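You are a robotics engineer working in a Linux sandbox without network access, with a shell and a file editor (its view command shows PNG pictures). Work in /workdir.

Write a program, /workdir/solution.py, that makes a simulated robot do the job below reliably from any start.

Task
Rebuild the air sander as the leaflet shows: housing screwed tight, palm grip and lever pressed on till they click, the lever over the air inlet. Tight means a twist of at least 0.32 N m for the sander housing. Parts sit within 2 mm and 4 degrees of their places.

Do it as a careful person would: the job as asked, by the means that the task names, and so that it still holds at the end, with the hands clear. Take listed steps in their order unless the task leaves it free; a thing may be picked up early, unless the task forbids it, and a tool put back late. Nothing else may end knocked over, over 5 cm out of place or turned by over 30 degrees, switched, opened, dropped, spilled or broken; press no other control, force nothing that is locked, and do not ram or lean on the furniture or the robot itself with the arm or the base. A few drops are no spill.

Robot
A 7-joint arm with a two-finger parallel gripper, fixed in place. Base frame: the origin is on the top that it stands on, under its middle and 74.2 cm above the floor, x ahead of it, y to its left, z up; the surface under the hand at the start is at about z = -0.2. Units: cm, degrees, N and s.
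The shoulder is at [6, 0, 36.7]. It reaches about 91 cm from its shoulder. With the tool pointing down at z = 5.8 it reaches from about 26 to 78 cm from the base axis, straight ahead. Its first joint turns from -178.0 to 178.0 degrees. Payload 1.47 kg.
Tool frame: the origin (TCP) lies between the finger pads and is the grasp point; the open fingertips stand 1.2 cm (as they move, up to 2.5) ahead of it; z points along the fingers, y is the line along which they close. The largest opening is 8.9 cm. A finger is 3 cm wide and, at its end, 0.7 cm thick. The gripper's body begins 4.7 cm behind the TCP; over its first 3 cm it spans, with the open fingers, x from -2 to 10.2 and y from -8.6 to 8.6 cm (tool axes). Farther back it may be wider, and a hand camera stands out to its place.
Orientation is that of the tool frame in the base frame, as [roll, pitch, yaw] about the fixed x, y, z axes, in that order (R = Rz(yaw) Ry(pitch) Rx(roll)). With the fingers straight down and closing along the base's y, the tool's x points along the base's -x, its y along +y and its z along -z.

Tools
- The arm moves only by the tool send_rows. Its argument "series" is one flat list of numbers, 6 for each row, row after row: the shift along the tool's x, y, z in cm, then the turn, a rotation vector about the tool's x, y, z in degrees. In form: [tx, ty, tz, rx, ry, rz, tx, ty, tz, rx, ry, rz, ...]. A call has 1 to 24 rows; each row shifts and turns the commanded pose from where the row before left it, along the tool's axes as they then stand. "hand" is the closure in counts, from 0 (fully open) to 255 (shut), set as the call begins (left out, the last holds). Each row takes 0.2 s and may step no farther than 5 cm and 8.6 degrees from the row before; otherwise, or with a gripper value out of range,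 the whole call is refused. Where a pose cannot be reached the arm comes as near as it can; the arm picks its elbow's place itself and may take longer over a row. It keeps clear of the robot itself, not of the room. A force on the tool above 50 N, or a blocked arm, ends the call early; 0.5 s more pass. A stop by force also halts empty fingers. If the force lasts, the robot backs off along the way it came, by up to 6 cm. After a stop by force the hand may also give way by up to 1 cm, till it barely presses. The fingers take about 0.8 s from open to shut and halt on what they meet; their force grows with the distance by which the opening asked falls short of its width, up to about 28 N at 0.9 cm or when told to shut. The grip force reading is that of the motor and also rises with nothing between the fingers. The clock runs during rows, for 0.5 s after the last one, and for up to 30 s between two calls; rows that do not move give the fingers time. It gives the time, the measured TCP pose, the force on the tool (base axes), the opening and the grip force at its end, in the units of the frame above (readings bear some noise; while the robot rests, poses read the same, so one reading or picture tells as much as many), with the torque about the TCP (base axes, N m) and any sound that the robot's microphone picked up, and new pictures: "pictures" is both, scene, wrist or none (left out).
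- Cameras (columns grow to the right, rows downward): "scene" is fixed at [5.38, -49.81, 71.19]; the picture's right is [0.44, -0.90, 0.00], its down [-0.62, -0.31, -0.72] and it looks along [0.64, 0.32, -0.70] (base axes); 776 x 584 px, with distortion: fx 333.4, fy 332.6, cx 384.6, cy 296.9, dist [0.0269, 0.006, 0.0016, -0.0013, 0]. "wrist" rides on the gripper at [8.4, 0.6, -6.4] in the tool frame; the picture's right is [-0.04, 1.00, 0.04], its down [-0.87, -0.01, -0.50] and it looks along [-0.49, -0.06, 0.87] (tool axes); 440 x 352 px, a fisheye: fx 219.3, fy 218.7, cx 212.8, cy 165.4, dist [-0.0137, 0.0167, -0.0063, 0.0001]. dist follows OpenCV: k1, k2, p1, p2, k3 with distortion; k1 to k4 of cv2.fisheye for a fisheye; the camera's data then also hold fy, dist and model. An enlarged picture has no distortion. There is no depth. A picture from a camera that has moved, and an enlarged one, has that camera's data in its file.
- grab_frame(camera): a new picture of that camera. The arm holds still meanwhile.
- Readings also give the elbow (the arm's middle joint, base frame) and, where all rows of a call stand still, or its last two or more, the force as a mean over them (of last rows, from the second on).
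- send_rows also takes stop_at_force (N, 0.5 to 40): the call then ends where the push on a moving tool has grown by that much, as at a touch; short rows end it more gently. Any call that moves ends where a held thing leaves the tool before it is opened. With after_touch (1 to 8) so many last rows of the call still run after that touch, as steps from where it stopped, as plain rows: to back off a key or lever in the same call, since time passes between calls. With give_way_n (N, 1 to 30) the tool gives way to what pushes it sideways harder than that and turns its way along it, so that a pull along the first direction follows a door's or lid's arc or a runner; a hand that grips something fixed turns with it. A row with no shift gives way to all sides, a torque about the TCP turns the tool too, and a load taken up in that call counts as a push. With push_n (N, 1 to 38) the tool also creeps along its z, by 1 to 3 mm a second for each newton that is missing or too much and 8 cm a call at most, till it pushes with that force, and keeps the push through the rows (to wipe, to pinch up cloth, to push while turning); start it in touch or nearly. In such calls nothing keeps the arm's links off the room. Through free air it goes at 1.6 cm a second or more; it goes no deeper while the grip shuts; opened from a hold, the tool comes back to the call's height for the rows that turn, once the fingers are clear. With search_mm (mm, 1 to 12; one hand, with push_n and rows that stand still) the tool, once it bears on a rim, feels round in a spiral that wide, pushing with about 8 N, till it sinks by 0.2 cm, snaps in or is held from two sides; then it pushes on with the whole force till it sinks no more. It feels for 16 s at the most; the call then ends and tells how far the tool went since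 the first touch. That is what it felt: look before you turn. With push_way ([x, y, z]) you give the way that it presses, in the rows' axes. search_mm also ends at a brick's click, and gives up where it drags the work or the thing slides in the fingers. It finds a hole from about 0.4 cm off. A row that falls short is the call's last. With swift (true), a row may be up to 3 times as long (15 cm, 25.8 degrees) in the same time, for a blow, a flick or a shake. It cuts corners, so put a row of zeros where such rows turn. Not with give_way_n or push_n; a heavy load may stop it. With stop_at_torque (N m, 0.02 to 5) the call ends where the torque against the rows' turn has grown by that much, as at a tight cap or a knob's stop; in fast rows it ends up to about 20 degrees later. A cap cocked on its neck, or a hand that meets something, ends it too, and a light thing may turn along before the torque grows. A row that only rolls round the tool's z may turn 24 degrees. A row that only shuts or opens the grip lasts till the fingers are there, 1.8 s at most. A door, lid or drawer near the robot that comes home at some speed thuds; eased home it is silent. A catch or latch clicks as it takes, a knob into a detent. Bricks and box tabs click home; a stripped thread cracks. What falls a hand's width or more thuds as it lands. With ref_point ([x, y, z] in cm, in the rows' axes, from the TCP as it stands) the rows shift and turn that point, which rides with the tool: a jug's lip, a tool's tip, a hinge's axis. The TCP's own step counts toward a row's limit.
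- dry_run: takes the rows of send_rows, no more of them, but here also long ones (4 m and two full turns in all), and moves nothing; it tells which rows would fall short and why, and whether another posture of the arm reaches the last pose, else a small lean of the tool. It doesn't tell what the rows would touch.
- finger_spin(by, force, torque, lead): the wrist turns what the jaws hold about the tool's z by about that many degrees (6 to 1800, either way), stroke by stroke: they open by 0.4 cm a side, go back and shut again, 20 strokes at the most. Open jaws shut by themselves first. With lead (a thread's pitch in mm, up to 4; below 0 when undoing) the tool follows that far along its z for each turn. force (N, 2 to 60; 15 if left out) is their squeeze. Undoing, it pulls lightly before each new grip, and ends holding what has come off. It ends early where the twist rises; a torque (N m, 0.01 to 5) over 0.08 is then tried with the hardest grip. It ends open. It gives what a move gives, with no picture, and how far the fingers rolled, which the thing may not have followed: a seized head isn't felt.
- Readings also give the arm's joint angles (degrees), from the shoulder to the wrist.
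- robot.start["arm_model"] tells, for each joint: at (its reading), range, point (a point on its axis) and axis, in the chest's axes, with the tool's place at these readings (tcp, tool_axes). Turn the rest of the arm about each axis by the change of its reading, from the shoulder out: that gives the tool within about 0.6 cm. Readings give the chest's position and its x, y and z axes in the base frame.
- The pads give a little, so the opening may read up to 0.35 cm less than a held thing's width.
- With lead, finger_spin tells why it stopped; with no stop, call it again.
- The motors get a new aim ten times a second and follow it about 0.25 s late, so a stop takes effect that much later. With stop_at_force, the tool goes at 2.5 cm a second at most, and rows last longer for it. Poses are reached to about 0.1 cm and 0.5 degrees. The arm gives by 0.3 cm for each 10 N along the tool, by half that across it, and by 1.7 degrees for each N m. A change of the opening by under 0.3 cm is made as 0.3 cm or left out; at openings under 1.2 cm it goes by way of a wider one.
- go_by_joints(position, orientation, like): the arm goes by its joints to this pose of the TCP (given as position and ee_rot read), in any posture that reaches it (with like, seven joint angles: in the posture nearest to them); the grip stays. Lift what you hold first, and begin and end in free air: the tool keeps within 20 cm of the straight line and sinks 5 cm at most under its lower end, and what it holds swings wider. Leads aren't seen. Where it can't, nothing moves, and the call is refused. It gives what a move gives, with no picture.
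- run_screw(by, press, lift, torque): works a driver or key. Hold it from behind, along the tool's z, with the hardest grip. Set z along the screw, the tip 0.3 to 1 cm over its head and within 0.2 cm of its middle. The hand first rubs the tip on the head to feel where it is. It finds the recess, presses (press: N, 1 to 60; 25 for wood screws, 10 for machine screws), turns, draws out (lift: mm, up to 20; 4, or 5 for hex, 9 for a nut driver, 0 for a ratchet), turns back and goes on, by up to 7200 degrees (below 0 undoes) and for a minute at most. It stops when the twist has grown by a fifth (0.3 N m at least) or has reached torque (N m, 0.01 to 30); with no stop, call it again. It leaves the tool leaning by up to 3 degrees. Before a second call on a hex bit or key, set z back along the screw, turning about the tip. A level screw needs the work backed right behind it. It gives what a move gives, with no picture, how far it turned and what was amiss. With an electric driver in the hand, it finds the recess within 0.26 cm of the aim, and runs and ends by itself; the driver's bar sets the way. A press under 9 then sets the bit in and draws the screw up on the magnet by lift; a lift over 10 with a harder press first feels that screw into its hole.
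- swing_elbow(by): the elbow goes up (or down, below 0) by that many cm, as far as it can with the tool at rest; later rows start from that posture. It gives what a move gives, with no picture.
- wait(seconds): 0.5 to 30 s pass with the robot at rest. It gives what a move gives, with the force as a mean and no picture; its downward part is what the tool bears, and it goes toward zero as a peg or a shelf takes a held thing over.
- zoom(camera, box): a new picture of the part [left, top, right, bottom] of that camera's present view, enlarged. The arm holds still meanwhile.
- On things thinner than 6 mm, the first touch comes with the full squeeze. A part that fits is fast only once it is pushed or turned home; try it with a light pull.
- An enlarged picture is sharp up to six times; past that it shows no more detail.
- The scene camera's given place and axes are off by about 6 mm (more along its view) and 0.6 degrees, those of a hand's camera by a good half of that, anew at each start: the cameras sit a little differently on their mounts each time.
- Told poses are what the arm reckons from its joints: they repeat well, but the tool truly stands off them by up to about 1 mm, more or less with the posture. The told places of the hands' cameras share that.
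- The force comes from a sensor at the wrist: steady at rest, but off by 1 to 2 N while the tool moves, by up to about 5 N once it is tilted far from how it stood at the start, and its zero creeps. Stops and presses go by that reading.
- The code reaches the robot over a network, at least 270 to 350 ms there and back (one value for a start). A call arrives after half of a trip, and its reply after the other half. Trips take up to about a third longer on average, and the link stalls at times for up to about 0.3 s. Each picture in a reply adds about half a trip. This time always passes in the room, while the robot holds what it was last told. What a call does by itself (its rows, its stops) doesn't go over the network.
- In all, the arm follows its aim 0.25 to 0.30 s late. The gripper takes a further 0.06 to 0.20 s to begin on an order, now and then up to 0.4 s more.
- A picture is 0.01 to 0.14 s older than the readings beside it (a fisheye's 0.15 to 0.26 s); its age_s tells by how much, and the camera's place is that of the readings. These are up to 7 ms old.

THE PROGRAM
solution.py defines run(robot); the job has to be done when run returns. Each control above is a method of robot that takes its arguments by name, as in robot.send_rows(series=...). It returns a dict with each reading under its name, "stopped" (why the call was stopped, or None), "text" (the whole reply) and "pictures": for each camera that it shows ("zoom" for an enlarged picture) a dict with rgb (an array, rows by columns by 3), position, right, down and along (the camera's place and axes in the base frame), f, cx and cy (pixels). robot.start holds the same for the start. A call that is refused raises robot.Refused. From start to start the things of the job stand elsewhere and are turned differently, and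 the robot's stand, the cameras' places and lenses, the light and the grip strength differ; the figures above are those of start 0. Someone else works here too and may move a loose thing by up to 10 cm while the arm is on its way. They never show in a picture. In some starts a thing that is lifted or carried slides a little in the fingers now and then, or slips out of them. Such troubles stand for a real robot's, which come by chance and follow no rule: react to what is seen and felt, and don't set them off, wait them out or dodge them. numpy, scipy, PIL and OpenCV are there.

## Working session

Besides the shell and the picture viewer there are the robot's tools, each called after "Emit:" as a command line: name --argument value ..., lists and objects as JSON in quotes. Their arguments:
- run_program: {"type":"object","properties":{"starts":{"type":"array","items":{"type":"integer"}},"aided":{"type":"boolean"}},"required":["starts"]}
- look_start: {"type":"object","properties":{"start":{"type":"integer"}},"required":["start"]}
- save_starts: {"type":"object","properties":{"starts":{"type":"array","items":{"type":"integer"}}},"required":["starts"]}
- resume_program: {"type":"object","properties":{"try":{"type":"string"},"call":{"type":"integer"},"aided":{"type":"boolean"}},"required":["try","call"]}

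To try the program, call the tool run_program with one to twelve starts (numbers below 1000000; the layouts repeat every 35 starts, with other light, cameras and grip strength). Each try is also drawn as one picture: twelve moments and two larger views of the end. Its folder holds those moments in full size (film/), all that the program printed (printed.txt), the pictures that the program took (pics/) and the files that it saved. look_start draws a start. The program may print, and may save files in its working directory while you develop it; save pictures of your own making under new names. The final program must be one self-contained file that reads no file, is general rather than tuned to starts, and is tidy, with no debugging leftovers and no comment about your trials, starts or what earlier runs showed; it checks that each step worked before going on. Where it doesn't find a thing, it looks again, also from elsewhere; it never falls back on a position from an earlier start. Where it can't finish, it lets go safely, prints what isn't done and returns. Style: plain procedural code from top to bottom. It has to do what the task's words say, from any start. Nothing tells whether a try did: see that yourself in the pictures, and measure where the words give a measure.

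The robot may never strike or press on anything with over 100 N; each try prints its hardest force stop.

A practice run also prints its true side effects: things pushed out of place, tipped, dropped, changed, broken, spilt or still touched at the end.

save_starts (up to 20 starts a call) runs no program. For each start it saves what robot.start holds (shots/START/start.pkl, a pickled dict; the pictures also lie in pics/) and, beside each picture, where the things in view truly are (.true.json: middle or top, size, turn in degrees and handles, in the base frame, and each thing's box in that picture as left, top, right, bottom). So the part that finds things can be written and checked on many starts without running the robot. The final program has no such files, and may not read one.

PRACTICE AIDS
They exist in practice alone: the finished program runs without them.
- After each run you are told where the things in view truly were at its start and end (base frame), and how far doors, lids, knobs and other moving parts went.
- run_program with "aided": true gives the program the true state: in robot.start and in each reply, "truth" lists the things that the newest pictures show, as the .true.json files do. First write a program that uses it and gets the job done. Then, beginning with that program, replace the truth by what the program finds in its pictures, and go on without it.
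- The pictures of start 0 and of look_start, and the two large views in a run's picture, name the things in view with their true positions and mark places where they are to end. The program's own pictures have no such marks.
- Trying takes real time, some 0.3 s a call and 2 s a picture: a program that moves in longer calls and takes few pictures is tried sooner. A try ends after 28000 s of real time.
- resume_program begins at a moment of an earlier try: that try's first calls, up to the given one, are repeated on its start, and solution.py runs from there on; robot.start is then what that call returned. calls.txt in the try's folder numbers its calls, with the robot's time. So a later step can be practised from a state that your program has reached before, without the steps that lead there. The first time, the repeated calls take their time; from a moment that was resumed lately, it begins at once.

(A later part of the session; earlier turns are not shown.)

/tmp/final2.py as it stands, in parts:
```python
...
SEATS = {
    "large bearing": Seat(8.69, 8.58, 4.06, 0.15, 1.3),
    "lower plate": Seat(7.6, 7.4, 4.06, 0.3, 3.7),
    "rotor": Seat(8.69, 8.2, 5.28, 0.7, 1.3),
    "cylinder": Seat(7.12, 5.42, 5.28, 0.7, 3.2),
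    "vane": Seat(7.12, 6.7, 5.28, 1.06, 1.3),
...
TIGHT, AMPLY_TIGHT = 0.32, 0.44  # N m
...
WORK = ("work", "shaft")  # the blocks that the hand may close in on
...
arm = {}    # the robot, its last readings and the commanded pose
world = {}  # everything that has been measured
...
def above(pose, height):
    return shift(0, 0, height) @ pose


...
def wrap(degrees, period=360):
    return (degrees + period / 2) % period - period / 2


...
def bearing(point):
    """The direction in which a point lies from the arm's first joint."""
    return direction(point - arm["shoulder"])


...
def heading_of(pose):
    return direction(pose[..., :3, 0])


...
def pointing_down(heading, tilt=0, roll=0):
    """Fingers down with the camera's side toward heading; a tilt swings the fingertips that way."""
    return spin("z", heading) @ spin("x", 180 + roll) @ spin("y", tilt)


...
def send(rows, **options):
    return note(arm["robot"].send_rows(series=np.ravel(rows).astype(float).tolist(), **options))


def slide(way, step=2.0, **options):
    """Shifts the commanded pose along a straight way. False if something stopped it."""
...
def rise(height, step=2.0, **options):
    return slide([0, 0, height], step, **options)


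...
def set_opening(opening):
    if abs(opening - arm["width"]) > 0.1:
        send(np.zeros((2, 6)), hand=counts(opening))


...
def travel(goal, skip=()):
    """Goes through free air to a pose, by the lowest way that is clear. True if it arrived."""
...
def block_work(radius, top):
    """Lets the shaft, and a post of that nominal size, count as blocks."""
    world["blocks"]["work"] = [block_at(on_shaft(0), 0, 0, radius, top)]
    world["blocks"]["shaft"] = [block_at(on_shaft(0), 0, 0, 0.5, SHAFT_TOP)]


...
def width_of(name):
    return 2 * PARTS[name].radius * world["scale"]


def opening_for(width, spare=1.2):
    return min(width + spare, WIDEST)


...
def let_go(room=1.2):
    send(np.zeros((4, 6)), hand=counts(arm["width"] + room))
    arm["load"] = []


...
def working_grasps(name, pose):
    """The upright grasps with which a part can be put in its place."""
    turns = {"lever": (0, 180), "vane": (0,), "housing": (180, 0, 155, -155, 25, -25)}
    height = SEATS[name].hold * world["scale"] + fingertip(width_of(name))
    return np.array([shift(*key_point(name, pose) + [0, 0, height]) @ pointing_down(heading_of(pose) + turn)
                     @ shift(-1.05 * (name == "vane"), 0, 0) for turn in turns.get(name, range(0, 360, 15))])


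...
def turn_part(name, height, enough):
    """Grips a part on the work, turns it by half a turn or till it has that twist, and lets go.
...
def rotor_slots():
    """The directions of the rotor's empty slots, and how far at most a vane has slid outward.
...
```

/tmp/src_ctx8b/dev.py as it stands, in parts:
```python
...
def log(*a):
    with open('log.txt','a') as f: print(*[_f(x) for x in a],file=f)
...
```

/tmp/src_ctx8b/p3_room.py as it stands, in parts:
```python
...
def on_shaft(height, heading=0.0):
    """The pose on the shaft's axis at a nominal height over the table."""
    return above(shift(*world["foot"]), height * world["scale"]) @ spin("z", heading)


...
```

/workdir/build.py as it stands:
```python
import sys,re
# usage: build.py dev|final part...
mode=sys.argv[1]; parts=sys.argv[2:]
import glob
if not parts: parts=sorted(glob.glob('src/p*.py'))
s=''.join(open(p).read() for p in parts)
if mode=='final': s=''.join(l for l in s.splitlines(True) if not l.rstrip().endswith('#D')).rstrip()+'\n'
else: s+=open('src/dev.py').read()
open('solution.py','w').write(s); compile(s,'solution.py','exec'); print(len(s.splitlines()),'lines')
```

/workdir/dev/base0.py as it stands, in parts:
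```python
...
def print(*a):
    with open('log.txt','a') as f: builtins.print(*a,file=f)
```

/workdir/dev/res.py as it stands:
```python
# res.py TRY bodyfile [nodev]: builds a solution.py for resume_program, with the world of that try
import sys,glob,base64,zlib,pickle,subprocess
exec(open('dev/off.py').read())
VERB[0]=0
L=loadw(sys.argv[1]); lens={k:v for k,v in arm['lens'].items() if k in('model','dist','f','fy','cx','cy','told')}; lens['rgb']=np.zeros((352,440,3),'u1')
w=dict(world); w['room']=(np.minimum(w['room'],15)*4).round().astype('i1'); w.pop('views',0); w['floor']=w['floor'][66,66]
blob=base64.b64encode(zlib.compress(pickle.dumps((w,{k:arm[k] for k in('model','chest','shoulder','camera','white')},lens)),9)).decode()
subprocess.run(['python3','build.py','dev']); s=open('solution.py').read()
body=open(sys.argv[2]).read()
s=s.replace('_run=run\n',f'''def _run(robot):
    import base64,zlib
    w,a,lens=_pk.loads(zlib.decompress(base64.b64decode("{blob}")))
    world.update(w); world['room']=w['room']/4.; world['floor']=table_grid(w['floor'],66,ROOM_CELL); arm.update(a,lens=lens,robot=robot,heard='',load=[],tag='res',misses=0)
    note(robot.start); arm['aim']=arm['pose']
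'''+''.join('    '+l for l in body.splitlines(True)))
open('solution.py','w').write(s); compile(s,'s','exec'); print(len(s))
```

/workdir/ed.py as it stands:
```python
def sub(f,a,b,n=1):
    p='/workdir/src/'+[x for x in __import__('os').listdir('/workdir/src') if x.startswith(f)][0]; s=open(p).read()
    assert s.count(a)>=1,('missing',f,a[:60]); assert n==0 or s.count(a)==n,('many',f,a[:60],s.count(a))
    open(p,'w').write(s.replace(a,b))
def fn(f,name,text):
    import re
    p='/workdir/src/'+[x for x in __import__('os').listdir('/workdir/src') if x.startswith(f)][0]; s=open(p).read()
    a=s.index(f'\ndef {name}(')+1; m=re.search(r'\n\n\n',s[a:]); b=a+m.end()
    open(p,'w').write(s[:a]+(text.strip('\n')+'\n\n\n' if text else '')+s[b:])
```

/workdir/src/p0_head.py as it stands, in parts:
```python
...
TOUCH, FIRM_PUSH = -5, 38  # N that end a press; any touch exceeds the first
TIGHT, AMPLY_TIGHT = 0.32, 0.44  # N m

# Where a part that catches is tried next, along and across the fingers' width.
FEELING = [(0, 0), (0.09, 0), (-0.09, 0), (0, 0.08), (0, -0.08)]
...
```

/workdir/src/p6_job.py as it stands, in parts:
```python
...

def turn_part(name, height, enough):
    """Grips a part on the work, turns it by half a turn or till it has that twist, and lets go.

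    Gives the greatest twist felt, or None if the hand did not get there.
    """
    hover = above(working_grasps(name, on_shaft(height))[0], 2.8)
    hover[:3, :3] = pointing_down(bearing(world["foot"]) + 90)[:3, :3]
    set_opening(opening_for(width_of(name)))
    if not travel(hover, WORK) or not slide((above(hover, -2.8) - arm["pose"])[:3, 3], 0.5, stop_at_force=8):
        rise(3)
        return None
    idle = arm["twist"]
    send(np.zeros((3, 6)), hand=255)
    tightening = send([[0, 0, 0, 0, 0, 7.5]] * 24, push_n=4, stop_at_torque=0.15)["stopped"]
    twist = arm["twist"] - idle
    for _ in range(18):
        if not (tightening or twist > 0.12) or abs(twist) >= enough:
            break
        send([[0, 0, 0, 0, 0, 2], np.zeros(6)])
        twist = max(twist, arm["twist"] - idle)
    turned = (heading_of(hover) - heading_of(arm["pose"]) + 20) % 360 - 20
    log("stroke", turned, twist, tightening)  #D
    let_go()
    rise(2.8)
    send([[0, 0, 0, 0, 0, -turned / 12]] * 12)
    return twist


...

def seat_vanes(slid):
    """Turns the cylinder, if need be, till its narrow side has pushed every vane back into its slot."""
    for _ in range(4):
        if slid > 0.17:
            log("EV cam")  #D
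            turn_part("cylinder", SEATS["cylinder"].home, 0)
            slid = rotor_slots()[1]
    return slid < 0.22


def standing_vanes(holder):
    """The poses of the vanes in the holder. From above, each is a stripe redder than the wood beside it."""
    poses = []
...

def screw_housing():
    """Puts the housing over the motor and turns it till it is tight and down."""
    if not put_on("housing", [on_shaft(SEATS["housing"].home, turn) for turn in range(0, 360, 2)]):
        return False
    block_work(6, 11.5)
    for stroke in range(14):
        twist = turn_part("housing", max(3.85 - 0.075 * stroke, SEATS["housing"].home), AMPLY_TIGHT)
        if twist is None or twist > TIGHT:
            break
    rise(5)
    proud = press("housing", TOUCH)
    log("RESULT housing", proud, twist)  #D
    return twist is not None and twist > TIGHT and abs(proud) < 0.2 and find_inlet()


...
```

```bash
cd /workdir && python3 - <<'E'
from ed import *
fn('p6','turn_part','''
def grip_on_work(name, height):
    """Grips a part on the work, with the wrist free for half a turn. False if the hand did not get there."""
    hover = above(working_grasps(name, on_shaft(height))[0], 2.8)
    hover[:3, :3] = pointing_down(bearing(world["foot"]) + 90)[:3, :3]
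    set_opening(opening_for(width_of(name)))
    if not travel(hover, WORK) or not slide((above(hover, -2.8) - arm["pose"])[:3, 3], 0.5, stop_at_force=8):
        rise(3)
        return False
    arm["idle twist"] = arm["twist"]
    send(np.zeros((3, 6)), hand=255)
    return True


def unwind():
    """Lets go of the part on the work and turns the wrist back over it."""
    turned = (bearing(world["foot"]) + 110 - heading_of(arm["pose"])) % 360 - 20
    log("turned", turned)  #D
    let_go()
    rise(2.8)
    send([[0, 0, 0, 0, 0, -turned / 12]] * 12)
''')
fn('p6','seat_vanes','''
def seat_vanes(slid):
    """Turns the cylinder, if need be, till its narrow side has pushed every vane back into its slot."""
    for _ in range(4):
        if slid > 0.17 and grip_on_work("cylinder", SEATS["cylinder"].home):
            log("EV cam")  #D
            rise(0.1)  # off the lower plate, which would turn along
            send(HALF_TURN, stop_at_torque=0.15)
            unwind()
            slid = rotor_slots()[1]
    return slid < 0.22
''')
sub('p6','''def screw_housing():''','''def tighten():
    """Turns the gripped housing by half a turn, or till it is tight. Gives the greatest twist felt."""
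    idle = arm["idle twist"]
    tightening = send(HALF_TURN, push_n=4, stop_at_torque=0.15)["stopped"]
    twist = arm["twist"] - idle
    for _ in range(18):
        if not (tightening or twist > 0.12) or abs(twist) >= AMPLY_TIGHT:
            break
        send([[0, 0, 0, 0, 0, 2], np.zeros(6)])
        twist = max(twist, arm["twist"] - idle)
    log("stroke", 0, twist, tightening)  #D
    return twist


def screw_housing():''')
sub('p6','''    for stroke in range(14):
        twist = turn_part("housing", max(3.85 - 0.075 * stroke, SEATS["housing"].home), AMPLY_TIGHT)
        if twist is None or twist > TIGHT:
            break
''','''    for stroke in range(14):
        if not grip_on_work("housing", max(3.85 - 0.075 * stroke, SEATS["housing"].home)):
            return False
        twist = tighten()
        unwind()
        if twist > TIGHT:
            break
''')
sub('p6','return twist is not None and twist > TIGHT and','return twist > TIGHT and')
sub('p0','''TIGHT, AMPLY_TIGHT = 0.32, 0.44  # N m
''','''TIGHT, AMPLY_TIGHT = 0.32, 0.44  # N m
HALF_TURN = [[0, 0, 0, 0, 0, 7.5]] * 24  # rows, clockwise from above
''')
E
grep -n turn_part src/*.py dev/*.py | head; cat src/p2_cam.py src/p3_room.py
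```

```text
# ---------------------------------------------------------------- pictures

def as_view(picture):
    """A picture with the told pose of its camera. The whites of wide pictures hint at the colour cast."""
    told, rgb = shift(*picture["position"]), picture["rgb"].astype("f")
    told[:3, :3] = np.transpose([picture["right"], picture["down"], picture["along"]])
    if picture.get("model") == "fisheye":
        arm["white"] = np.median(rgb[rgb.min(2) >= np.percentile(rgb.min(2), 92)], 0) + 1
    soft = cv2.GaussianBlur(rgb * np.sqrt(arm["white"][1] / arm["white"]), (0, 0), 0.8)
    return dict(picture, told=told, soft=soft, grain=np.median(abs(np.diff(soft, axis=0))) + 0.1)


def eye(view):
    return view["told"] @ world["mount"]


def pixels(view, points):
    """Where points that are given in the camera's frame show in its picture."""
    flat, depth = points[..., :2], points[..., 2:]
    if view.get("model") == "fisheye":
        aside = norm(flat, axis=-1, keepdims=True) + 1e-9
        angle = np.arctan2(aside, depth)
        bent = angle * np.polyval([*view["dist"][::-1], 1], np.minimum(angle, 1.3) ** 2)
        return flat / aside * bent * [view["f"], view["fy"]] + [view["cx"], view["cy"]]
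    return flat / np.maximum(depth, 1e-3) * view["f"] + [view["cx"], view["cy"]]


def sample(view, points, image=None):
    """The picture's colours at a grid of points in the base frame; 0 outside of it."""
    at = pixels(view, carried(inv(eye(view)), points)).astype("f")
    return cv2.remap(view["soft"] if image is None else image, at, None, cv2.INTER_LINEAR)


def whole_view():
    settle()
    return as_view(arm["robot"].grab_frame(camera="wrist")["pictures"]["wrist"])


def close_view(point, radius):
    """An enlarged picture of what lies within a radius of a point."""
    settle()
    lens = arm["lens"]
    size = np.array(lens["rgb"].shape[1::-1])
    seen = carried(inv(arm["pose"] @ arm["camera"] @ world["mount"]), point)
    half = np.clip(lens["f"] * np.arctan2(radius, norm(seen)), 30, size.min() / 2)
    middle = np.clip(pixels(lens, seen), half, size - half)
    box = np.r_[middle - half, middle + half].tolist()
    return as_view(arm["robot"].zoom(camera="wrist", box=box)["pictures"]["zoom"])


def look_down_on(point, distance, apart=0):
    """Brings the camera steeply over a point, at least so far from where it is.

    The camera's told pose is truest while the forearm is not rolled far.
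    """
    set_opening(WIDEST)
    camera = pointing_down(0, 18) @ shift(*-arm["camera"][:3, 3])
    ways = np.array([(slant, turn) for slant in range(-48, 37, 12)
                     for turn in (0, 45, -45, 90, -90, 135, -135, 165, -165)])
    poses = np.array([shift(*point) @ spin("z", bearing(point)) @ spin("y", slant) @ spin("z", turn)
                      @ shift(0, 0, distance) @ camera for slant, turn in ways])
    joints = postures(poses)
    usable = norm(((poses - arm["pose"]) @ arm["camera"])[:, :3, 3], axis=1) >= apart
    usable &= clearance(joints, arm["width"]) > 1.5
    costs = abs(ways + [1, 0]) @ [1, 0.03] + 0.4 * (abs(joints[:, 4]) - 30).clip(0)
    return any(travel(pose) for pose in poses[usable][costs[usable].argsort()[:3]])


def table_grid(middle, half, cell):
    """Level points around a point, with rows along y and columns along x."""
    steps = np.arange(-round(half / cell), round(half / cell) + 1) * cell
    x, y = np.meshgrid(steps, steps)
    return np.dstack([x, y, 0 * x]) + middle


def ramp(value, low, high):
    return np.clip((value - low) / (high - low), 0, 1).astype("f")


def tones(rgb):
    """Redness, blueness and brightness, as logarithms."""
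    red, green, blue = np.moveaxis(np.log(rgb + 10.0), -1, 0)
    return red - green, blue - green, green


def colours(view):
    """How well each pixel matches each colour class, judged against the table and the holder's wood."""
    if "colours" not in view:
        red, blue, light = tones(view["soft"])
        palest = max(-0.22, 0.38 * sum(world["green"][:2]))
        green = (red < 0.45 * palest) & (blue < 0.05) & (red + blue < palest)
        if green.mean() > 0.1:
            world["green"] = [np.median(tone[green]) for tone in (red, blue, light)]
        r, b, level = world["green"]
        like = (red * r + blue * b) / (r * r + b * b)
        unlike = abs(red * b - blue * r) / (r * r + b * b)
        table = ramp(like, 0.4, 0.7) * ramp(unlike / np.maximum(like, 1), 0.6, 0.35)
        warm = ramp(red - blue, 0.22, 0.44) * ramp(red, -0.15, -0.03)
        cold = ramp(blue - red, 0.28, 0.5) * ramp(blue, 0, 0.15)
        plain = (1 - table) * (1 - warm) * (1 - cold)
        amid_wood = ramp(ndimage.uniform_filter(warm, round(2.4 * view["f"] / LOOK_DISTANCE)), 0.4, 0.6)
        pocket = amid_wood * ramp(red + light - level, -0.6, -0.85)
        wood = np.minimum(world["wood"], WOOD_REDNESS + 0.3 * amid_wood)
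        view["colours"] = dict(
            table=table, any=1 - table, warm=warm, blue=cold, steel=plain * ramp(light - level, -1.15, -0.9),
            grey=plain * ramp(light - level, -0.8, -0.55), black=plain * ramp(light - level, -0.45, -0.7),
            red=ramp(red, 0.05, 0.3) * ramp(blue, -0.45, -0.25), orange=warm * ramp(red, 0.3, 0.45),
            brown=ramp(red - wood, 0.16, 0.31) * (1 - pocket))
    return view["colours"]


def lumps(mask):
    """The connected pieces of a mask, the largest first."""
    labels, _ = ndimage.label(mask)
    return [labels == i + 1 for i in np.argsort(-np.bincount(labels.ravel())[1:])[:40]]


def hull_of(mask, corners=None):
    """The filled convex hull of a mask, or of some corners in a mask of that shape."""
    corners = np.argwhere(mask)[:, ::-1] if corners is None else corners
    hull = cv2.convexHull(corners.round().astype(np.int32))
    return cv2.fillConvexPoly(np.zeros(mask.shape[:2], np.uint8), hull, 1) > 0


def covered(view, points):
    """The pixels that the hull of some points covers."""
    return hull_of(view["rgb"], pixels(view, carried(inv(eye(view)), points)))


def outside(shapes, pose, points, camera):
    """How far level points lie outside of some posed shapes, as they show from a camera's place.

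    A shape is a ring (inner, outer), a box (left, right, near, far) or the corners of a solid.
    """
    ways = carried(spin("z", heading_of(pose) + 7.5), circle(1, 0, count=24)[:, :3]).T
    away, gaps = norm(points, axis=-1), []
    for shape in shapes:
        if len(shape) == 2:
            gaps.append(np.maximum(shape[0] - away, away - shape[1]))
            continue
        solid = carried(pose, shape if len(shape) > 4 else [(x, y, 0) for x in shape[:2] for y in shape[2:]])
        shadow = camera + (solid - camera) * camera[2] / (camera[2] - solid[:, 2:])
        gaps.append((points @ ways - (shadow @ ways).max(0)).max(-1))
    return np.min(gaps, 0)


def mean_over(image, kernel):
    return cv2.filter2D(image, -1, kernel / kernel.sum(), borderType=cv2.BORDER_CONSTANT)


def best_match(views, grid, colour, shapes, headings, allowed=1, ground=0):
    """The score and the pose of the place on a grid where a coloured shape stands out best.

    Around it there has to be table, or other ground that is known.
    """
    cell = grid[0, 1, 0] - grid[0, 0, 0]
    around = table_grid(0, 1.2 * max(np.abs(shape).max() for shape in shapes) + 1.6, cell / world["scale"])
    seen = [((eye(view)[:3, 3] - grid.mean((0, 1))) / world["scale"],
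             sample(view, grid, colours(view)[colour]), sample(view, grid, 1 - colours(view)[colour]),
             np.maximum(sample(view, grid, colours(view)["table"]), ground)) for view in views]

    def matched(heading):
        score = allowed
        for camera, match, other, table in seen:
            away = outside(shapes, spin("z", heading), around, camera)
            score = score * mean_over(match, ramp(away, cell / 2, -cell / 2))
            score *= mean_over(other, abs(away - 0.35) < 0.25) ** 2
            score *= ramp(mean_over(table, abs(away - 1.2) < 0.3), -0.15, 0.7)
        return abs(score.max()) ** (1 / len(views)), heading, score.argmax()

    best = max(map(matched, headings))
    if len(headings) > 1:
        best = max(map(matched, best[1] + np.arange(-4.5, 5, 1.5)))
    return best[0], shift(*grid.reshape(-1, 3)[best[2]]) @ spin("z", best[1])


# ---------------------------------------------------------------- fitting shapes to pictures

def circle(radius, height, contrast=(0, 0, 0), arc=(0, 360), count=48):
    """An outline: rows of point, tangent and the colour step to look for (zeros: any)."""
    angle = np.radians(np.linspace(*arc, 2 * count + 1)[1::2])
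    x, y, zero = np.cos(angle), np.sin(angle), 0 * angle
    return np.c_[radius * x, radius * y, zero + height, -y, x, zero, np.tile(contrast, (count, 1))]


def line(start, end, contrast=(0, 0, 0), count=8):
    """A straight outline; the colour step is from its right side to its left."""
    points = np.linspace(start, end, count + 2)[1:-1]
    return np.c_[points, np.tile([*np.subtract(end, start), *contrast], (count, 1))]


def strip(profile, half_width, contrast):
    """The outlines around a strip that follows a profile of x and z."""
    rim = [(x, -half_width, z) for x, z in profile] + [(x, half_width, z) for x, z in profile[::-1]]
    return [line(a, b, contrast, 12) for a, b in zip(rim, rim[1:] + rim[:1])]


def find_edges(view, outline, pose, span):
    """Looks across an outline, posed in the camera's frame, for the nearest strong edges."""
    at = pixels(view, carried(pose, outline[:, :3]))
    along = pixels(view, carried(pose, outline[:, :3] + 1e-3 * outline[:, 3:6])) - at
    along /= norm(along, axis=1, keepdims=True) + 1e-12
    normal, steps = along[:, ::-1] * [-1, 1], np.arange(-span - 1, span + 1.01, 0.5)
    across = at[:, None] + normal[:, None] * steps[:, None]
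    band = np.mean([cv2.remap(view["soft"], (across + aside * along[:, None]).astype("f"), None,
                              cv2.INTER_CUBIC, borderMode=cv2.BORDER_REPLICATE)
                    for aside in (-4, -2, 0, 2, 4)], 0)
    change, contrast = band[:, :-2] - band[:, 2:], outline[:, None, 6:]
    size = norm(contrast, axis=2)
    slope = np.where(size > 0, (change * contrast).sum(2) / (size + 1e-9), 0.7 * norm(change, axis=2))
    peaks = slope * (slope == ndimage.maximum_filter1d(slope, 3))
    best = np.argmax(peaks[:, 1:-1] * np.exp(-0.5 * (steps[2:-2] / span) ** 2), 1)
    before, peak, after = (slope[np.arange(len(at)), best + i] for i in range(3))
    nudge = np.clip(0.5 * (before - after) / np.minimum(before - 2 * peak + after, -1e-6), -1, 1)
    inside = ((at > 3) & (at < np.array(view["rgb"].shape[1::-1]) - 4)).all(1)
    weight = inside * ramp(peak / view["grain"], 2.2, 5) * (peak >= np.maximum(before, after))
    return at + (steps[best + 2] + 0.5 * nudge)[:, None] * normal, normal, weight


def fit_edges(views, outlines, posed, x, spans, spread):
    """Adjusts x till the outlines, at posed(x, view) in each camera's frame, lie on edges.

    Gives x and, for each point of the outlines, whether an edge was found there.
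    """
    first = x = np.array(x, float)

    def gaps(x):
        return np.concatenate([
            ((pixels(view, carried(posed(x, view), outline[:, :3])) - at) * normal).sum(1)
            for view, outline, (at, normal, _) in zip(views, outlines, edges)])

    for span in spans:
        edges = [find_edges(view, outline, posed(x, view), span)
                 for view, outline in zip(views, outlines)]
        seen = np.concatenate([found[2] for found in edges])
        gap = gaps(x)
        rates = np.transpose([(gaps(x + 0.01 * way) - gap) / 0.01 for way in np.diag(spread)])
        step = np.zeros(len(x))
        for tolerance in np.geomspace(span, max(0.5, span / 5), 6):
            trusted = rates.T * seen / (1 + ((gap + rates @ step) / tolerance) ** 2) / EDGE_DOUBT ** 2
            step = np.linalg.solve(trusted @ rates + np.eye(len(x)), (first - x) / spread - trusted @ gap)
        x = x + step * spread
    return x, (seen > 0.2) & (abs(gaps(x)) < 1.5)


# ---------------------------------------------------------------- the fixture and the room

def spot_fixture(view, around):
    """The place of a yellow ring on a blue plate with bare table around it, or None."""
    grid = table_grid([*around[:2], world["table"] + 0.7], 48, 0.2)
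    away = norm(table_grid(0, 10, 0.2), axis=-1)
    blue, warm, table = (sample(view, grid, colours(view)[name]) for name in ("blue", "warm", "table"))
    score = mean_over(1 - table, away < 6) * ramp(mean_over(blue, abs(away - 5) < 1), 0, 0.4)
    score *= mean_over(1 - blue, away < 3.6) * ramp(mean_over(warm, abs(away - 3.4) < 0.6), 0, 0.2)
    score *= ramp(mean_over(table, away > 9), 0.2, 0.6) * (abs(reach(grid) - 52) < 26)
    log("fixture", grid.reshape(-1, 3)[score.argmax()], score.max())  #D
    return grid.reshape(-1, 3)[score.argmax()] - [0, 0, 0.7] if score.max() > 0.4 else None


def find_fixture(scene):
    """Looks first where the room's camera is aimed, then ahead and to both sides."""
    aim = scene["position"] - scene["along"] * scene["position"][2] / scene["along"][2]
    for side in (np.clip(bearing(aim), -55, 55), 0, 45, -45, 25, -25, 70, -70):
        place = carried(shift(*arm["shoulder"][:2], 0) @ spin("z", side), [52, 0, 0])
        for _ in range(2):
            seen = place is not None and look_down_on(place, SURVEY_DISTANCE)
            place = spot_fixture(whole_view(), place) if seen else None
        if place is not None:
            return place
    return None


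def survey(middle):
    """Wide and enlarged pictures from above a point and from a ring around it."""
    ring = carried(shift(*middle) @ spin("z", bearing(middle) - 30), circle(29, 0, count=6)[:, :3])
    wide, close = [], []
    for point in [*ring, middle]:
        if look_down_on(point, SURVEY_DISTANCE) or look_down_on(point, SURVEY_DISTANCE + 10):
            wide.append(whole_view())
            close.append((close_view(point, 21), point, 22))
    return wide, close


def fixture_outline(view, foot):
    """The edges of the shaft's tip, the flange and the yellow pad that a view can show."""
    sight = foot - eye(view)[:3, 3]
    far, aside = direction(sight), norm(sight[:2])
    half = 180 - np.degrees(np.arccos(min(1, 2.4 / aside)))
    bright, yellow = (0.33, 0.33, 0.33), (0.5, 0.5, -1)
    edges = [circle(2.36, 3.94, bright, (far - half, far + half)), circle(0.464, 8.59, count=36),
             circle(3.54, 0.69, yellow, (far + 100, far + 260) if aside > 3 else (0, 360))]
    if aside > 3:
        edges.append(circle(2.35, 3.38, bright, (far + half + 10, far + 350 - half), 30))
    return np.vstack(edges)


def measure_fixture(guess):
    """Finds the fixture's place and scale, and how the camera truly sits on the hand."""
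    over = shift(*-arm["camera"][:2, 3], 0)
    steep, slanted = [], []
    for turn, height, offset in ((0, 26, over), (-120, 15.5, over), (-120, 14.5, None), (0, 14.5, None),
                                 (0, 15.5, over), (120, 24, over), (120, 15.5, over), (120, 14.5, None)):
        pose = above(shift(*guess), height) @ pointing_down(bearing(guess) + turn)
        if travel(pose if offset is None else pose @ offset):
            view = close_view(guess + [0, 0, 4], 4.2)
            (slanted if offset is None else steep).append(view)
    if len(steep) < 3 or not slanted:
        return False
    return fit_fixture(steep, slanted, guess)


def mounted(x):
    """The camera's true pose against its told one, for a shift across the tool and a turn."""
    return moved(np.r_[[x[0], x[1], 0] @ arm["camera"][:3, :3], x[2:5]])


def spot_pad(view, guess):
    """The pixels of the yellow pad's rim, in a view from above."""
    grid, radii = table_grid(guess + [0, 0, 0.7], 6, 0.06), np.arange(3.1, 4.3, 0.06)
    warm, away = sample(view, grid, colours(view)["warm"]), norm(table_grid(0, 4.4, 0.06), axis=-1)
    scores = np.array([mean_over(warm, abs(away - radius + 0.1) < 0.1)
                       - mean_over(warm, abs(away - radius - 0.1) < 0.1) for radius in radii])
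    size, row, column = np.unravel_index(scores.argmax(), scores.shape)
    return pixels(view, carried(inv(eye(view)), circle(radii[size], 0)[:, :3] + grid[row, column]))


def fit_fixture(steep, slanted, guess):
    """Fits the camera's mount and the fixture's place and scale: first to the pad, then to all edges."""
    def posed(x, view):
        return inv(view["told"] @ mounted(x)) @ shift(*x[5:8]) @ np.diag([x[8], x[8], x[8], 1])

    def gaps(x):
        return np.ravel([pixels(view, carried(posed(x, view), circle(3.54, 0.69)[:, :3])) - rim
                         for view, rim in zip(steep, rims)])

    rims, views = [spot_pad(view, guess) for view in steep], steep + slanted
    first, spread = np.r_[np.zeros(5), guess, 1.05], np.r_[[0.3] * 5, 2, 2, 1, 0.05]
    x = least_squares(lambda x: np.r_[gaps(x) / 10, (x - first) / spread], first, x_scale="jac").x
    log("coarse", x, abs(gaps(x)).mean())  #D
    x, found = fit_edges(views, [fixture_outline(view, x[5:8]) for view in views], posed, x,
                         (14, 10, 7, 5, 3, 2, 2), spread)
    log("fine", x, found.mean())  #D
    if found.mean() > 0.6:
        world.update(mount=mounted(x), foot=x[5:8], table=x[7], scale=x[8])
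    return found.mean() > 0.6


def on_shaft(height, heading=0.0):
    """The pose on the shaft's axis at a nominal height over the table."""
    return above(shift(*world["foot"]), height * world["scale"]) @ spin("z", heading)


def touch_shaft():
    """Ties the heights in the pictures to the fingertips, by a light touch on the shaft's tip."""
    tip = above(on_shaft(SHAFT_TOP), fingertip(0)) @ pointing_down(bearing(world["foot"]))
    set_opening(0)
    if not travel(above(tip, 2), WORK):
        return False
    touched = not rise(-3.5, 0.2, stop_at_force=3)
    settle()
    error = arm["pose"][2, 3] - tip[2, 3]
    log("touch", error, arm["force"])  #D
    rise(4)
    set_opening(WIDEST)
    world["mount"] = shift(*-error * arm["camera"][2, :3]) @ world["mount"]
    world["foot"][2] = world["table"] = world["table"] + error
    return touched


def map_room(views):
    """Maps the bulky things: space is free where some picture shows the table through it."""
    floor = table_grid(world["foot"], 66, ROOM_CELL)
    levels = np.arange(0, ROOM_HEIGHT + 15, ROOM_CELL)[:, None, None]
    cells = np.vstack([floor + [0, 0, level] for level in levels.ravel()])
    free = np.any([sample(view, cells, cv2.erode(colours(view)["table"], None)) > 0.5
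                   for view in views], 0).reshape(-1, *floor.shape[:2]) | (levels > ROOM_HEIGHT)
    away = (floor - world["foot"])[..., :2]
    taken = hull_of(lumps(free[0])[0]) & ~free[0] & (reach(floor) > 27) & (norm(away, axis=-1) > 9)
    taken &= distance_to_blocks(floor) > 2.5
    solid = levels < np.zeros(taken.shape)
    for rank, lump in enumerate(lumps(ndimage.binary_opening(taken))):
        thing = ndimage.binary_dilation(hull_of(lump), iterations=4) & ~free
        if rank == 0:
            # The largest is the leaflet, which leans back from its front edge.
            ways = circle(1, 0, count=360)[:, :2]
            front = (away[lump] @ ways.T).min(0)
            solid |= thing & (levels < 2.2 * (away @ ways[front.argmax()] - front.max() + 0.5))
        elif thing[:round(12 / ROOM_CELL)].all(0).any():
            solid |= thing
    world["room"] = (ndimage.distance_transform_edt(~solid.T) - 0.3) * ROOM_CELL
    world.update(floor=floor, bare=free[0])


def block_at(pose, length, width, rounding, top):
    """A block of some nominal size around a pose."""
    return (*pose[:2, 3], heading_of(pose), *world["scale"] * np.array([length, width, rounding]),
            on_shaft(top)[2, 3])


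def block_work(radius, top):
    """Lets the shaft, and a post of that nominal size, count as blocks."""
    world["blocks"]["work"] = [block_at(on_shaft(0), 0, 0, radius, top)]
    world["blocks"]["shaft"] = [block_at(on_shaft(0), 0, 0, 0.5, SHAFT_TOP)]


def block_plate(view):
    """Lets the fixture's plate and what stands on it count as blocks."""
    _, pose = best_match([view], table_grid(world["foot"] + [0, 0, 0.5], 11, 0.2), "any",
                         [(-6.4, 6.4, -4.4, 4.4)], range(0, 180, 3))
    plate = on_shaft(0, heading_of(pose))
    world["blocks"].update(
        plate=[block_at(plate, 6.45, 4.45, 0, 0.55), block_at(plate, 0, 0, 3.55, 0.7)],
        clamps=[block_at(plate, 5.65, 0.92, 0, 2.1), block_at(plate, 0, 0, 3.1, 2.2)],
        bolts=[block_at(sized(plate) @ shift(x, y, 0), 0, 0, 0.45, 0.9)
               for x in (-5.4, 5.4) for y in (-3.35, 3.35)])
```

```bash
cd /workdir && cat src/p4_parts.py
```

```text
# ---------------------------------------------------------------- finding and measuring parts

def sized(pose):
    """A pose that also brings nominal sizes to their true scale."""
    return pose @ np.diag([world["scale"]] * 3 + [1])


def middle_of(name, pose):
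    return carried(sized(pose), [0, 0, PARTS[name].height / 2])


def drum(radius, bottom, top, count=12):
    """The corners of an upright cylinder."""
    return np.vstack([circle(radius, height, count=count)[:, :3] for height in (bottom, top)])


def corners(name):
    """Points that span a part. The last three of the housing's are those of its inlet."""
    length, radius, height = PARTS[name][:3]
    if name == "housing":
        return np.array([*drum(radius, 0, 5.75), *circle(2.2, 6.5, count=12)[:, :3], (0, 0, height),
                         (5.9, 0, 4.5), (3, -1, 5.5), (3, 1, 3.5)])
    if length:
        return np.array(list(product(np.linspace(-length, length, 6), (-radius, radius), (0, height))))
    return drum(radius, 0, height)


def lowest(name, pose):
    return carried(sized(pose), corners(name))[:, 2].min()


def grounded(name, pose):
    return above(pose, world["table"] - lowest(name, pose))


def about_middle(name, pose, turn):
    """A part's pose after a turn about its middle, given in the base's axes."""
    return shift(*middle_of(name, pose)) @ turn @ shift(*-middle_of(name, pose)) @ pose


def remember(name, pose):
    """Keeps a part's pose, and blocks that cover it."""
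    world["parts"][name], world["blocks"][name] = pose, []
    points = carried(sized(pose), corners(name))
    disc = not PARTS[name].length and abs(pose[2, 2]) > 0.9
    groups = [(points[:-3], disc), (points[-3:], False)] if name == "housing" else [(points, disc)]
    for group, rounded in groups:
        middle, size, heading = cv2.minAreaRect(group[:, :2].astype("f"))
        shape = (0, 0, 0.52 * max(size)) if rounded else (size[0] / 2, size[1] / 2, 0)
        world["blocks"][name].append((*middle, heading, *shape, group[:, 2].max()))
    if name == "holder" and "vane" in world["loose"]:
        world["blocks"]["vanes"] = [block_at(pose, 2 * VANE_PITCH + 0.15, 0.4, 0, 2.1)]


def stances(name):
    """The ways a part may rest: its pose on the ground, and the level, shape and colour of what shows."""
    length, radius, height, colour, face = PARTS[name]
    if name == "housing":
        solids = [drum(radius, 0, 5.75), drum(2.2, 5, 6.5), drum(0.74, 6, 6.9),
                  carried(shift(0, 0, 4.4) @ spin("y", 90), drum(0.865, 2.5, 3.9))]
        # It lies on its side or on its dome, rolled till the inlet props it.
        slants = [(90, 67), (126, 54), (146, 40)] if name in world["fallen"] else [(90, 67)]
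        turns = [spin("zy", (side * roll, tilt)) @ shift(0, 0, -3.3)
                 for tilt, roll in slants for side in (-1, 1)]
        rests = [above(turn, -carried(turn, corners(name))[:, 2].min()) for turn in turns]
        return [(rest, radius, [carried(above(rest, -radius), solid) for solid in solids], colour)
                for rest in (np.eye(4), *rests)]
    ways, turns = [(np.eye(4), height, face, colour)], [(spin("x", 90), radius)]
    if name not in world["fallen"]:
        return ways
    if name == "vane":
        ways, turns = [], turns + [(spin("y", 90), length), (np.eye(4), height / 2)]
    if "bearing" in name:
        colour = "grey"
        ways.append((np.eye(4), height, [(0.5, face[0][0]), (face[0][1], radius)], colour))
    # On edge, polished steel mirrors the table at both ends.
    shown = [0.75 if colour in ("grey", "steel") and not length else 1, 1, 1]
    for turn, level in turns:
        rest = turn @ shift(0, 0, -height / 2)
        ways.append((above(rest, level), level, [carried(rest, corners(name) * shown)], colour))
    return ways


def spot(name, views, place, half, lifts=(0,), ruled_out=()):
    """What looks most like a part around a place, or lifted off its level by some heights.

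    Gives a score and a rough pose for each of the part's stances, the best first.
    """
    found, in_holder = [], world["blocks"].get("vanes", []) if name == "vane" else []
    last = heading_of(world["parts"].get(name, np.eye(4)))
    for rest, level, shapes, colour in stances(name):
        round_face = all(len(shape) == 2 for shape in shapes)
        headings = [0] if round_face else last + np.arange(-90, 90 if len(shapes) == 1 else 270, 10)
        grid = table_grid(place, half, 0.125 if round_face or abs(np.hstack(shapes)).max() < 2 else 0.25)
        allowed = (norm((grid - world["foot"])[..., :2], axis=-1) > 3) == (height_of(place) < 3)
        for point in [*ruled_out, *in_holder]:
            allowed &= norm(grid[..., :2] - point[:2], axis=-1) > 0.9
        ground = name in world["fallen"] and distance_to_blocks(on_table(grid), [name, "stand"]) < 0.5
        score, pose = likeliest(best_match(views, grid + [0, 0, (level + lift) * world["scale"]],
                                           colour, shapes, headings, allowed, ground) for lift in lifts)
        found.append((score, sized(pose) @ above(rest, -level) @ inv(sized(np.eye(4)))))
    return sorted(found, key=lambda pair: -pair[0])


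def take_stock(views):
    """Notes where the loose parts show clearly, in some views with their middles and half widths."""
    for name in world["loose"] - world["fallen"]:
        score, pose = likeliest(spot(name, [view], on_table(point), half)[0] for view, point, half in views)
        if score > (0.7 if name in world["parts"] else 0.55):
            remember(name, pose)


def silhouette(name, camera):
    """The outline of a part that shows its side to a place in its own frame."""
    radius, height = PARTS[name][1:3]
    points = drum(radius - 0.01, 0.01, height - 0.01, 48)
    if name == "lever":
        profile = [(-3.48, 0), (-3.48, 0.6), (-3.19, 0.97), (-0.2, 0.97), (3.5, 0.2), (3.5, 0)]
        points = np.array([(x, y, z) for x, z in profile for y in (-radius, radius)])
    across = Rotation.align_vectors([[0, 0, 1]], [camera])[0].apply(points - camera)
    rim = points[ConvexHull(across[:, :2] / across[:, 2:]).vertices]
    return [line(a, b, ANY, int(1 + 24 * norm(a - b) / np.ptp(points)))
            for a, b in zip(rim, np.roll(rim, -1, 0))]


def underside(name):
    """The edges that show of a part that lies upside down."""
    if name == "lever":
        return (strip([(-3.48, 0), (-0.2, 0), (3.5, 0)], 0.725, ANY)
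                + strip([(SOCKET - 0.485, 0), (SOCKET + 0.485, 0)], 0.365, ANY))
    rings = {"lower plate": [(2.316, 0.06), (1.24, 0)], "palm grip": [(2.7, 0.06), (0.78, 0.74)],
             "upper plate": [(2.31, 0.1), (2.14, 0.12), (0.54, 0.44)]}
    return [circle(*ring) for ring in rings[name]]


def outline(name, camera):
    """The edges of a part that show from a place in its own frame."""
    length, radius, height, colour, face = PARTS[name]
    front, back = direction(camera) + np.array([[-60, 60], [95, 265]])
    steep = norm(camera[:2]) < 0.25 * camera[2]
    far_side, near_count = ((0, 360), 0) if steep else (back, 24)
    if camera[2] < -0.62 * norm(camera) and name in ONE_WAY_UP:
        edges = underside(name)
    elif camera[2] < 0.62 * norm(camera) and name != "housing":
        edges = silhouette(name, camera)
    elif "bearing" in name:
        seal = np.array(BLUE if colour == "blue" else RED)
        edges = [circle(face[0][1] - 0.005, height, seal), circle(0.69, height, -seal)]
    elif name == "lower plate":
        edges = [circle(0.53, 1.165), circle(2.316, 1.42, GREY)]
    elif name == "upper plate":
        edges = [circle(2.31, 1.07, WARM, far_side), circle(0.54, 0.7, count=32),
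                 circle(1.125, 1.12, ANY, front, 16), circle(2.315, -0.12, ANY, front, near_count)]
    elif name == "cylinder":
        edges = [circle(2.057, 1.826, GREY), circle(1.722, 1.826, np.negative(GREY))]
        edges[1][:, 0] += 0.12
    elif name == "palm grip":
        edges = [circle(0.797, height, count=32), circle(2.7, 0.04, DARK, front, near_count),
                 circle(*((2.72, 0.49) if steep else (2.61, 0.97)), DARK, far_side, 32)]
    elif name == "rotor":
        edges = [circle(0.502, 1.81, count=30), circle(radius, 0, DARK, front, near_count)]
        for slot in range(0, 360, 72):
            rim = carried(spin("z", slot) @ shift(0, 0, 1.8),
                          [(1.5, 0.18, 0), (0.67, 0.18, 0), (0.67, -0.18, 0), (1.5, -0.18, 0)])
            edges += [line(a, b, SLOT, count) for a, b, count in zip(rim, rim[1:], (8, 3, 8))]
            edges.append(circle(1.522, height, ANY, (slot + 14, slot + 58), 6))
    elif name == "housing":
        edges = [circle(0.739, 6.87), circle(radius, -0.06, WARM, front, near_count),
                 circle(radius, 5.73, WARM, far_side)]
        edges += strip([(2.85, 4.4), (3.8, 4.4)], 0.865, WARM)[::2]
        edges += strip([(4.7, 4.4), (5.8, 4.4)], 0.4, WARM)[::2]
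    elif name == "lever":
        edges = strip([(-3.19, 0.945), (-0.2, 0.92), (3.49, 0.13)], 0.725, GREY)
        edges += [line((x, -y, 0.895), (x, y, 0.895), LIGHT, 12) for x, y in ((-0.234, 0.7), (-0.18, -0.7))]
    else:
        edges = strip([(-length, height), (0, height), (length, height)], radius,
                      WARM if name == "holder" else ANY)
    return np.vstack(edges)


def variants(pose, turns, *steps):
    """A pose turned by some angles, each also after some level steps to and fro."""
    return [pose @ shift(*step, 0) @ spin("z", turn)
            for step in [(0, 0), *steps, *np.negative(steps)] for turn in turns]


def measure(name, views, guesses, spread, spans=(14, 9, 5, 3, 2)):
    """Fits a part's edges to some views. Gives the share of them that was found, and its pose.

    The told places of later views may be a little off against the first.
    """
    def posed(x, view):
        return sized(inv(eye(view)) @ shift(*x[6:] * (view is not views[0]), 0) @ guess @ moved(x))

    fits = []
    for guess in guesses:
        outlines = [outline(name, carried(inv(guess), eye(view)[:3, 3])) for view in views]
        x, found = fit_edges(views, outlines, posed, np.zeros(8), spans, np.r_[spread, 0.05, 0.05])
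        fits.append((found.mean() - min(0.1, 0.01 * norm(x[3:5])) - (norm(x[:3]) > 3), guess @ moved(x)))
    _fit(views, name, guesses[0], likeliest(fits))  #D
    return likeliest(fits)


def part_view(name, pose):
    length, radius, height = PARTS[name][:3]
    return close_view(middle_of(name, pose), 1.1 * max(length, radius, 0.7 * height) + 1)


def measure_vane(views, guess):
    """Fits a loose vane to its colour in some views. Gives how well it matches, and its pose."""
    middle, grid = middle_of("vane", guess), table_grid(0, 2, 0.04)
    seen = np.array([sample(view, grid + middle, colours(view)["brown"]) for view in views])

    def away(x):
        pose = shift(*-middle) @ about_middle("vane", guess, moved(x))
        level = spin("z", direction(pose[:3, 0 if lean(pose) < 45 else 2]))
        solid = carried(inv(level) @ sized(pose), corners("vane"))
        return np.array([outside([solid], level, grid, eye(view)[:3, 3] - middle) for view in views])

    x = least_squares(lambda x: np.r_[np.ravel(np.clip(0.5 - 10 * away(x), 0, 1) - seen), x[3:5] / 2],
                      np.zeros(6), x_scale=[0.1, 0.1, 0.1, 5, 5, 5], max_nfev=20).x
    inside, near = away(x) < 0, away(x) < 0.4
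    overlap = seen[inside].sum() / np.maximum(seen, inside)[near].sum()
    return overlap ** 1.5, about_middle("vane", guess, moved(x))


def doubt(name, view, pose):
    """What speaks against a part's pose: nothing bears it, it is inside the work, or shows the wrong face."""
    middle, upright = middle_of(name, pose), lean(pose) < 90
    points = np.array([*carried(sized(pose), corners(name)), middle])
    gap = min(lowest(name, pose) - world["table"], distance_to_blocks(points, [name]).min())
    sunk = name in SEATS and norm((middle - world["foot"])[:2]) < 2.3 and height_of(middle) < SEATS[name].home
    wrong_face = False
    if "plate" in name and abs(pose[2, 2]) > 0.7:
        pocket = find_edges(view, circle(1.15, PARTS[name].height * upright), sized(inv(eye(view)) @ pose), 9)
        wrong_face = (pocket[2].mean() > 0.5) != (upright == (name == "upper plate"))
    return 0.3 * max(0, abs(gap) - 0.5) + 0.5 * wrong_face + sunk


def make_out(name, views, rough):
    """The pose of a part that close views show near a rough pose, and how much speaks for it."""
    place = np.r_[middle_of(name, rough)[:2], lowest(name, rough)]
    lifts, flips, tilts = [0], [np.eye(4)], [np.eye(4)]
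    spread, spans = (0.3, 0.3, 0.08, 1, 1, 30), (14, 9, 5, 3, 2)
    if name in world["fallen"]:
        lifts = np.arange(0, 2.6, 0.5) if height_of(place) < 3 else np.arange(-2, 5, 0.5)
        tilts += [spin(axis, angle) for axis in "xy" for angle in (-20, 20)]
        spread, spans = (0.3, 0.3, 0.4, 15, 15, 30), (24, 18, *spans)
        if name in ONE_WAY_UP:
            flips.append(above(spin("x", 180), PARTS[name].height * world["scale"]))
    unknown = {"rotor": [range(0, 72, 12)], "cylinder": [range(0, 360, 45)], "lever": [(0, 180), (0.3, 0)]}
    fits = []
    for score, guess in spot(name, views, place, 3 + max(PARTS[name][:3]), lifts):
        if name == "housing" and lean(guess) > 45:
            tries = [(0.25 + 0.7 * score, guess)]
        elif name == "vane":
            tries = [measure_vane(views, guess)]
        else:
            tries = []
            for tilt in tilts:
                guesses = variants(about_middle(name, guess, tilt), *unknown.get(name, [[0]]))
                tries += [measure(name, views, guesses @ flip, spread, spans) for flip in flips]
                if likeliest(tries)[0] > 0.7:
                    break
        fits += [(found + 0.3 * score - doubt(name, views[0], pose), pose) for found, pose in tries]
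        found, pose = likeliest(tries); log("fit", name, score, found, lean(pose), height_of([0, 0, lowest(name, pose)]), _err(name, pose))  #D
    return likeliest(fits)


def settled(name, pose):
    """A pose that is nearly level and nearly on the table, made quite so."""
    axis = abs(pose[2, :3]).argmax()
    slope = np.degrees(np.cross(pose[:3, axis], [0, 0, np.sign(pose[2, axis])]))
    if not PARTS[name].length and axis < 2:
        slope = np.degrees(np.cross([0, 0, pose[2, 2]], pose[:3, 2]))
    level = about_middle(name, pose, moved(np.r_[0, 0, 0, slope]))
    gap = lowest(name, level) - world["table"] - 0.4 * (name == "housing")
    return grounded(name, level) if norm(slope) < 15 and gap < 0.3 - 0.015 * norm(slope) else pose


def inspect(name, rough):
    """Looks at what seems to be a loose part from above and from one side, or two. Its pose, or None."""
    place = middle_of(name, rough)
    sight = (arm["pose"] @ arm["camera"])[:3, 3] - place
    if norm(sight - [0, 0, LOOK_DISTANCE]) > 5 and not look_down_on(place, LOOK_DISTANCE):
        return None
    world["steep view"], fits = part_view(name, rough), []
    for apart in (10, 20):
        slanted = [part_view(name, rough)] if look_down_on(place, LOOK_DISTANCE, apart) else []
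        if fits and not slanted:
            break
        _rough([world["steep view"], *slanted], name, rough)  #D
        fits.append(make_out(name, [world["steep view"], *slanted], rough))
        if not 0.3 < fits[-1][0] < (1 if name in world["fallen"] else 0.85):
            break
    merit, pose = likeliest(fits)
    if merit < 0.72 or name == "vane" and on_work(name, pose):
        return None
    remember(name, settled(name, pose))
    return world["parts"][name]


def places_to_search(name):
    """Points to look at and from how far: where a part was last, then all over the table."""
    last = on_table(middle_of(name, world["parts"].get(name, on_shaft(0))))
    points = world["floor"][2::22, 2::22][hull_of(world["bare"])[2::22, 2::22]]
    points = sorted(points[abs(reach(points) - 52) < 36], key=lambda point: norm(point - last))
    places = [(last, LOOK_DISTANCE)] + [(point, SURVEY_DISTANCE) for point in [last, *points]]
    if name in world["fallen"] and norm(last - world["foot"]) < 5:
        places.insert(0, (np.r_[world["foot"][:2], world["blocks"]["work"][0][-1]], LOOK_DISTANCE))
    return places


def likenesses(name):
    """Rough poses of what looks like a part; in a second round, fainter ones and all its stances count."""
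    places = places_to_search(name)
    if name in world["fallen"] and name in world["blocks"]:
        yield world["parts"][name]
    for least in (0.5, 0.25):
        ruled_out = []
        for point, distance in places:
            log("EV s") if distance > LOOK_DISTANCE else 0  #D
            if not look_down_on(point, distance):
                continue
            view = close_view(point, 0.46 * distance)
            take_stock([(view, point, 0.47 * distance)])
            for _ in range(5):
                score, pose = spot(name, [view], point, 0.47 * distance, ruled_out=ruled_out)[0]
                log("spot", name, score, middle_of(name, pose), lean(pose))  #D
                if score < (least if distance > LOOK_DISTANCE else 0.25):
                    break
                ruled_out.append(middle_of(name, pose))
                yield pose
        world["fallen"].add(name)


def locate(name):
    """Finds a part and measures it. Its pose, or None."""
    for rough in likenesses(name):
        pose = inspect(name, rough)
        if pose is not None:
            return pose
    return None


def key_point(name, pose):
    """The point of a part's underside that has to find its seat."""
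    return carried(sized(pose), [SOCKET * (name == "lever"), 0, 0])


def on_work(name, pose):
    """Whether a part has entered its seat."""
    key = key_point(name, pose)
    aside = norm((key - world["foot"])[:2])
    entered = height_of(key) < SEATS[name].entered and lean(pose) < 30
    return entered and aside < (1.7 if name == "vane" else 0.4)
```

```bash
cd /workdir && python3 - <<'E'
from ed import *
sub('p6','turned = (bearing(world["foot"]) + 110 - heading_of(arm["pose"])) % 360 - 20','turned = 90 + wrap(bearing(world["foot"]) - heading_of(arm["pose"]))')
E
grep -l -i leaflet dev/*.py; ls v | grep -i -E "leaf|lf" ; cat > /tmp/b3.py <<'E'
block_work(2.4, 7.14)
world['loose']={'upper plate','small bearing','housing','palm grip','lever','holder'}
print(seat_vanes(rotor_slots()[1]), rotor_slots())
E
python3 dev/res.py 051_start399 /tmp/b3.py
```

```text
dev/t27.py
dev/t3.py
dev/t66.py
dev/t8.py
1921 lines
3218750
```

Emit:
resume_program --try "050_start399" --call 444

```text
start 399: the program ran to its end; ended at 815 s after 19 calls; force stops 0; side effects: none; picture: runs/057_start399/film.png
truly, at the start (base frame, cm): large bearing middle [52.1, 46.9, 0.2], turned 91.0 degrees; lower end plate middle [13.2, 42.5, 0.6], turned -179.0 degrees; slotted rotor middle [28.2, 56.9, 0.7], turned -141.0 degrees; motor cylinder middle [44.7, 54.6, 0.7], turned -79.0 degrees; rotor vane middle [13.9, 23.0, 1.1], turned -23.0 degrees; rotor vane middle [15.0, 25.5, 1.1], turned -23.0 degrees; rotor vane middle [16.1, 28.1, 1.1], turned -25.0 degrees; rotor vane middle [17.2, 30.7, 1.1], turned -30.0 degrees; rotor vane middle [18.3, 33.3, 1.1], turned 161.0 degrees; upper end plate middle [52.1, 67.6, 0.4], turned -164.0 degrees; small bearing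 middle [25.6, 15.8, 0.2], turned -45.0 degrees; sander housing middle [41.2, 23.9, 1.8], turned -142.0 degrees; palm grip middle [20.1, 11.1, 0.4], turned 56.0 degrees; throttle lever middle [50.0, 38.5, 0.3], turned 107.0 degrees; vane holder middle [16.1, 28.1, 0.3], turned 67.0 degrees; leaflet middle [9.0, 67.9, 13.7], turned 47.0 degrees
truly, at the end (base frame, cm): lower end plate middle [33.3, 43.5, 4.7], turned 148.0 degrees; slotted rotor middle [33.3, 43.5, 6.0], turned -122.0 degrees; motor cylinder middle [33.3, 43.5, 6.1], turned 105.0 degrees; rotor vane middle [34.3, 43.9, 6.0], turned 20.0 degrees; rotor vane middle [33.2, 44.6, 6.0], turned 92.0 degrees; rotor vane middle [32.7, 42.5, 6.0], turned -124.0 degrees; rotor vane middle [34.0, 42.6, 6.0], turned -53.0 degrees; rotor vane middle [32.2, 43.7, 6.0], turned -16.0 degrees; upper end plate middle [52.1, 67.6, 0.4], turned -164.0 degrees; small bearing middle [25.6, 15.8, 0.2], turned -45.0 degrees; sander housing middle [41.2, 23.9, 1.8], turned -142.0 degrees; palm grip middle [20.1, 11.1, 0.4], turned 56.0 degrees; throttle lever middle [50.0, 38.5, 0.3], turned 107.0 degrees; vane holder middle [15.3, 34.5, 0.3], turned 45.0 degrees; leaflet middle [9.0, 67.9, 13.7], turned 47.0 degrees
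True (array([], dtype=float64), np.float64(0.05959423807563302))
```

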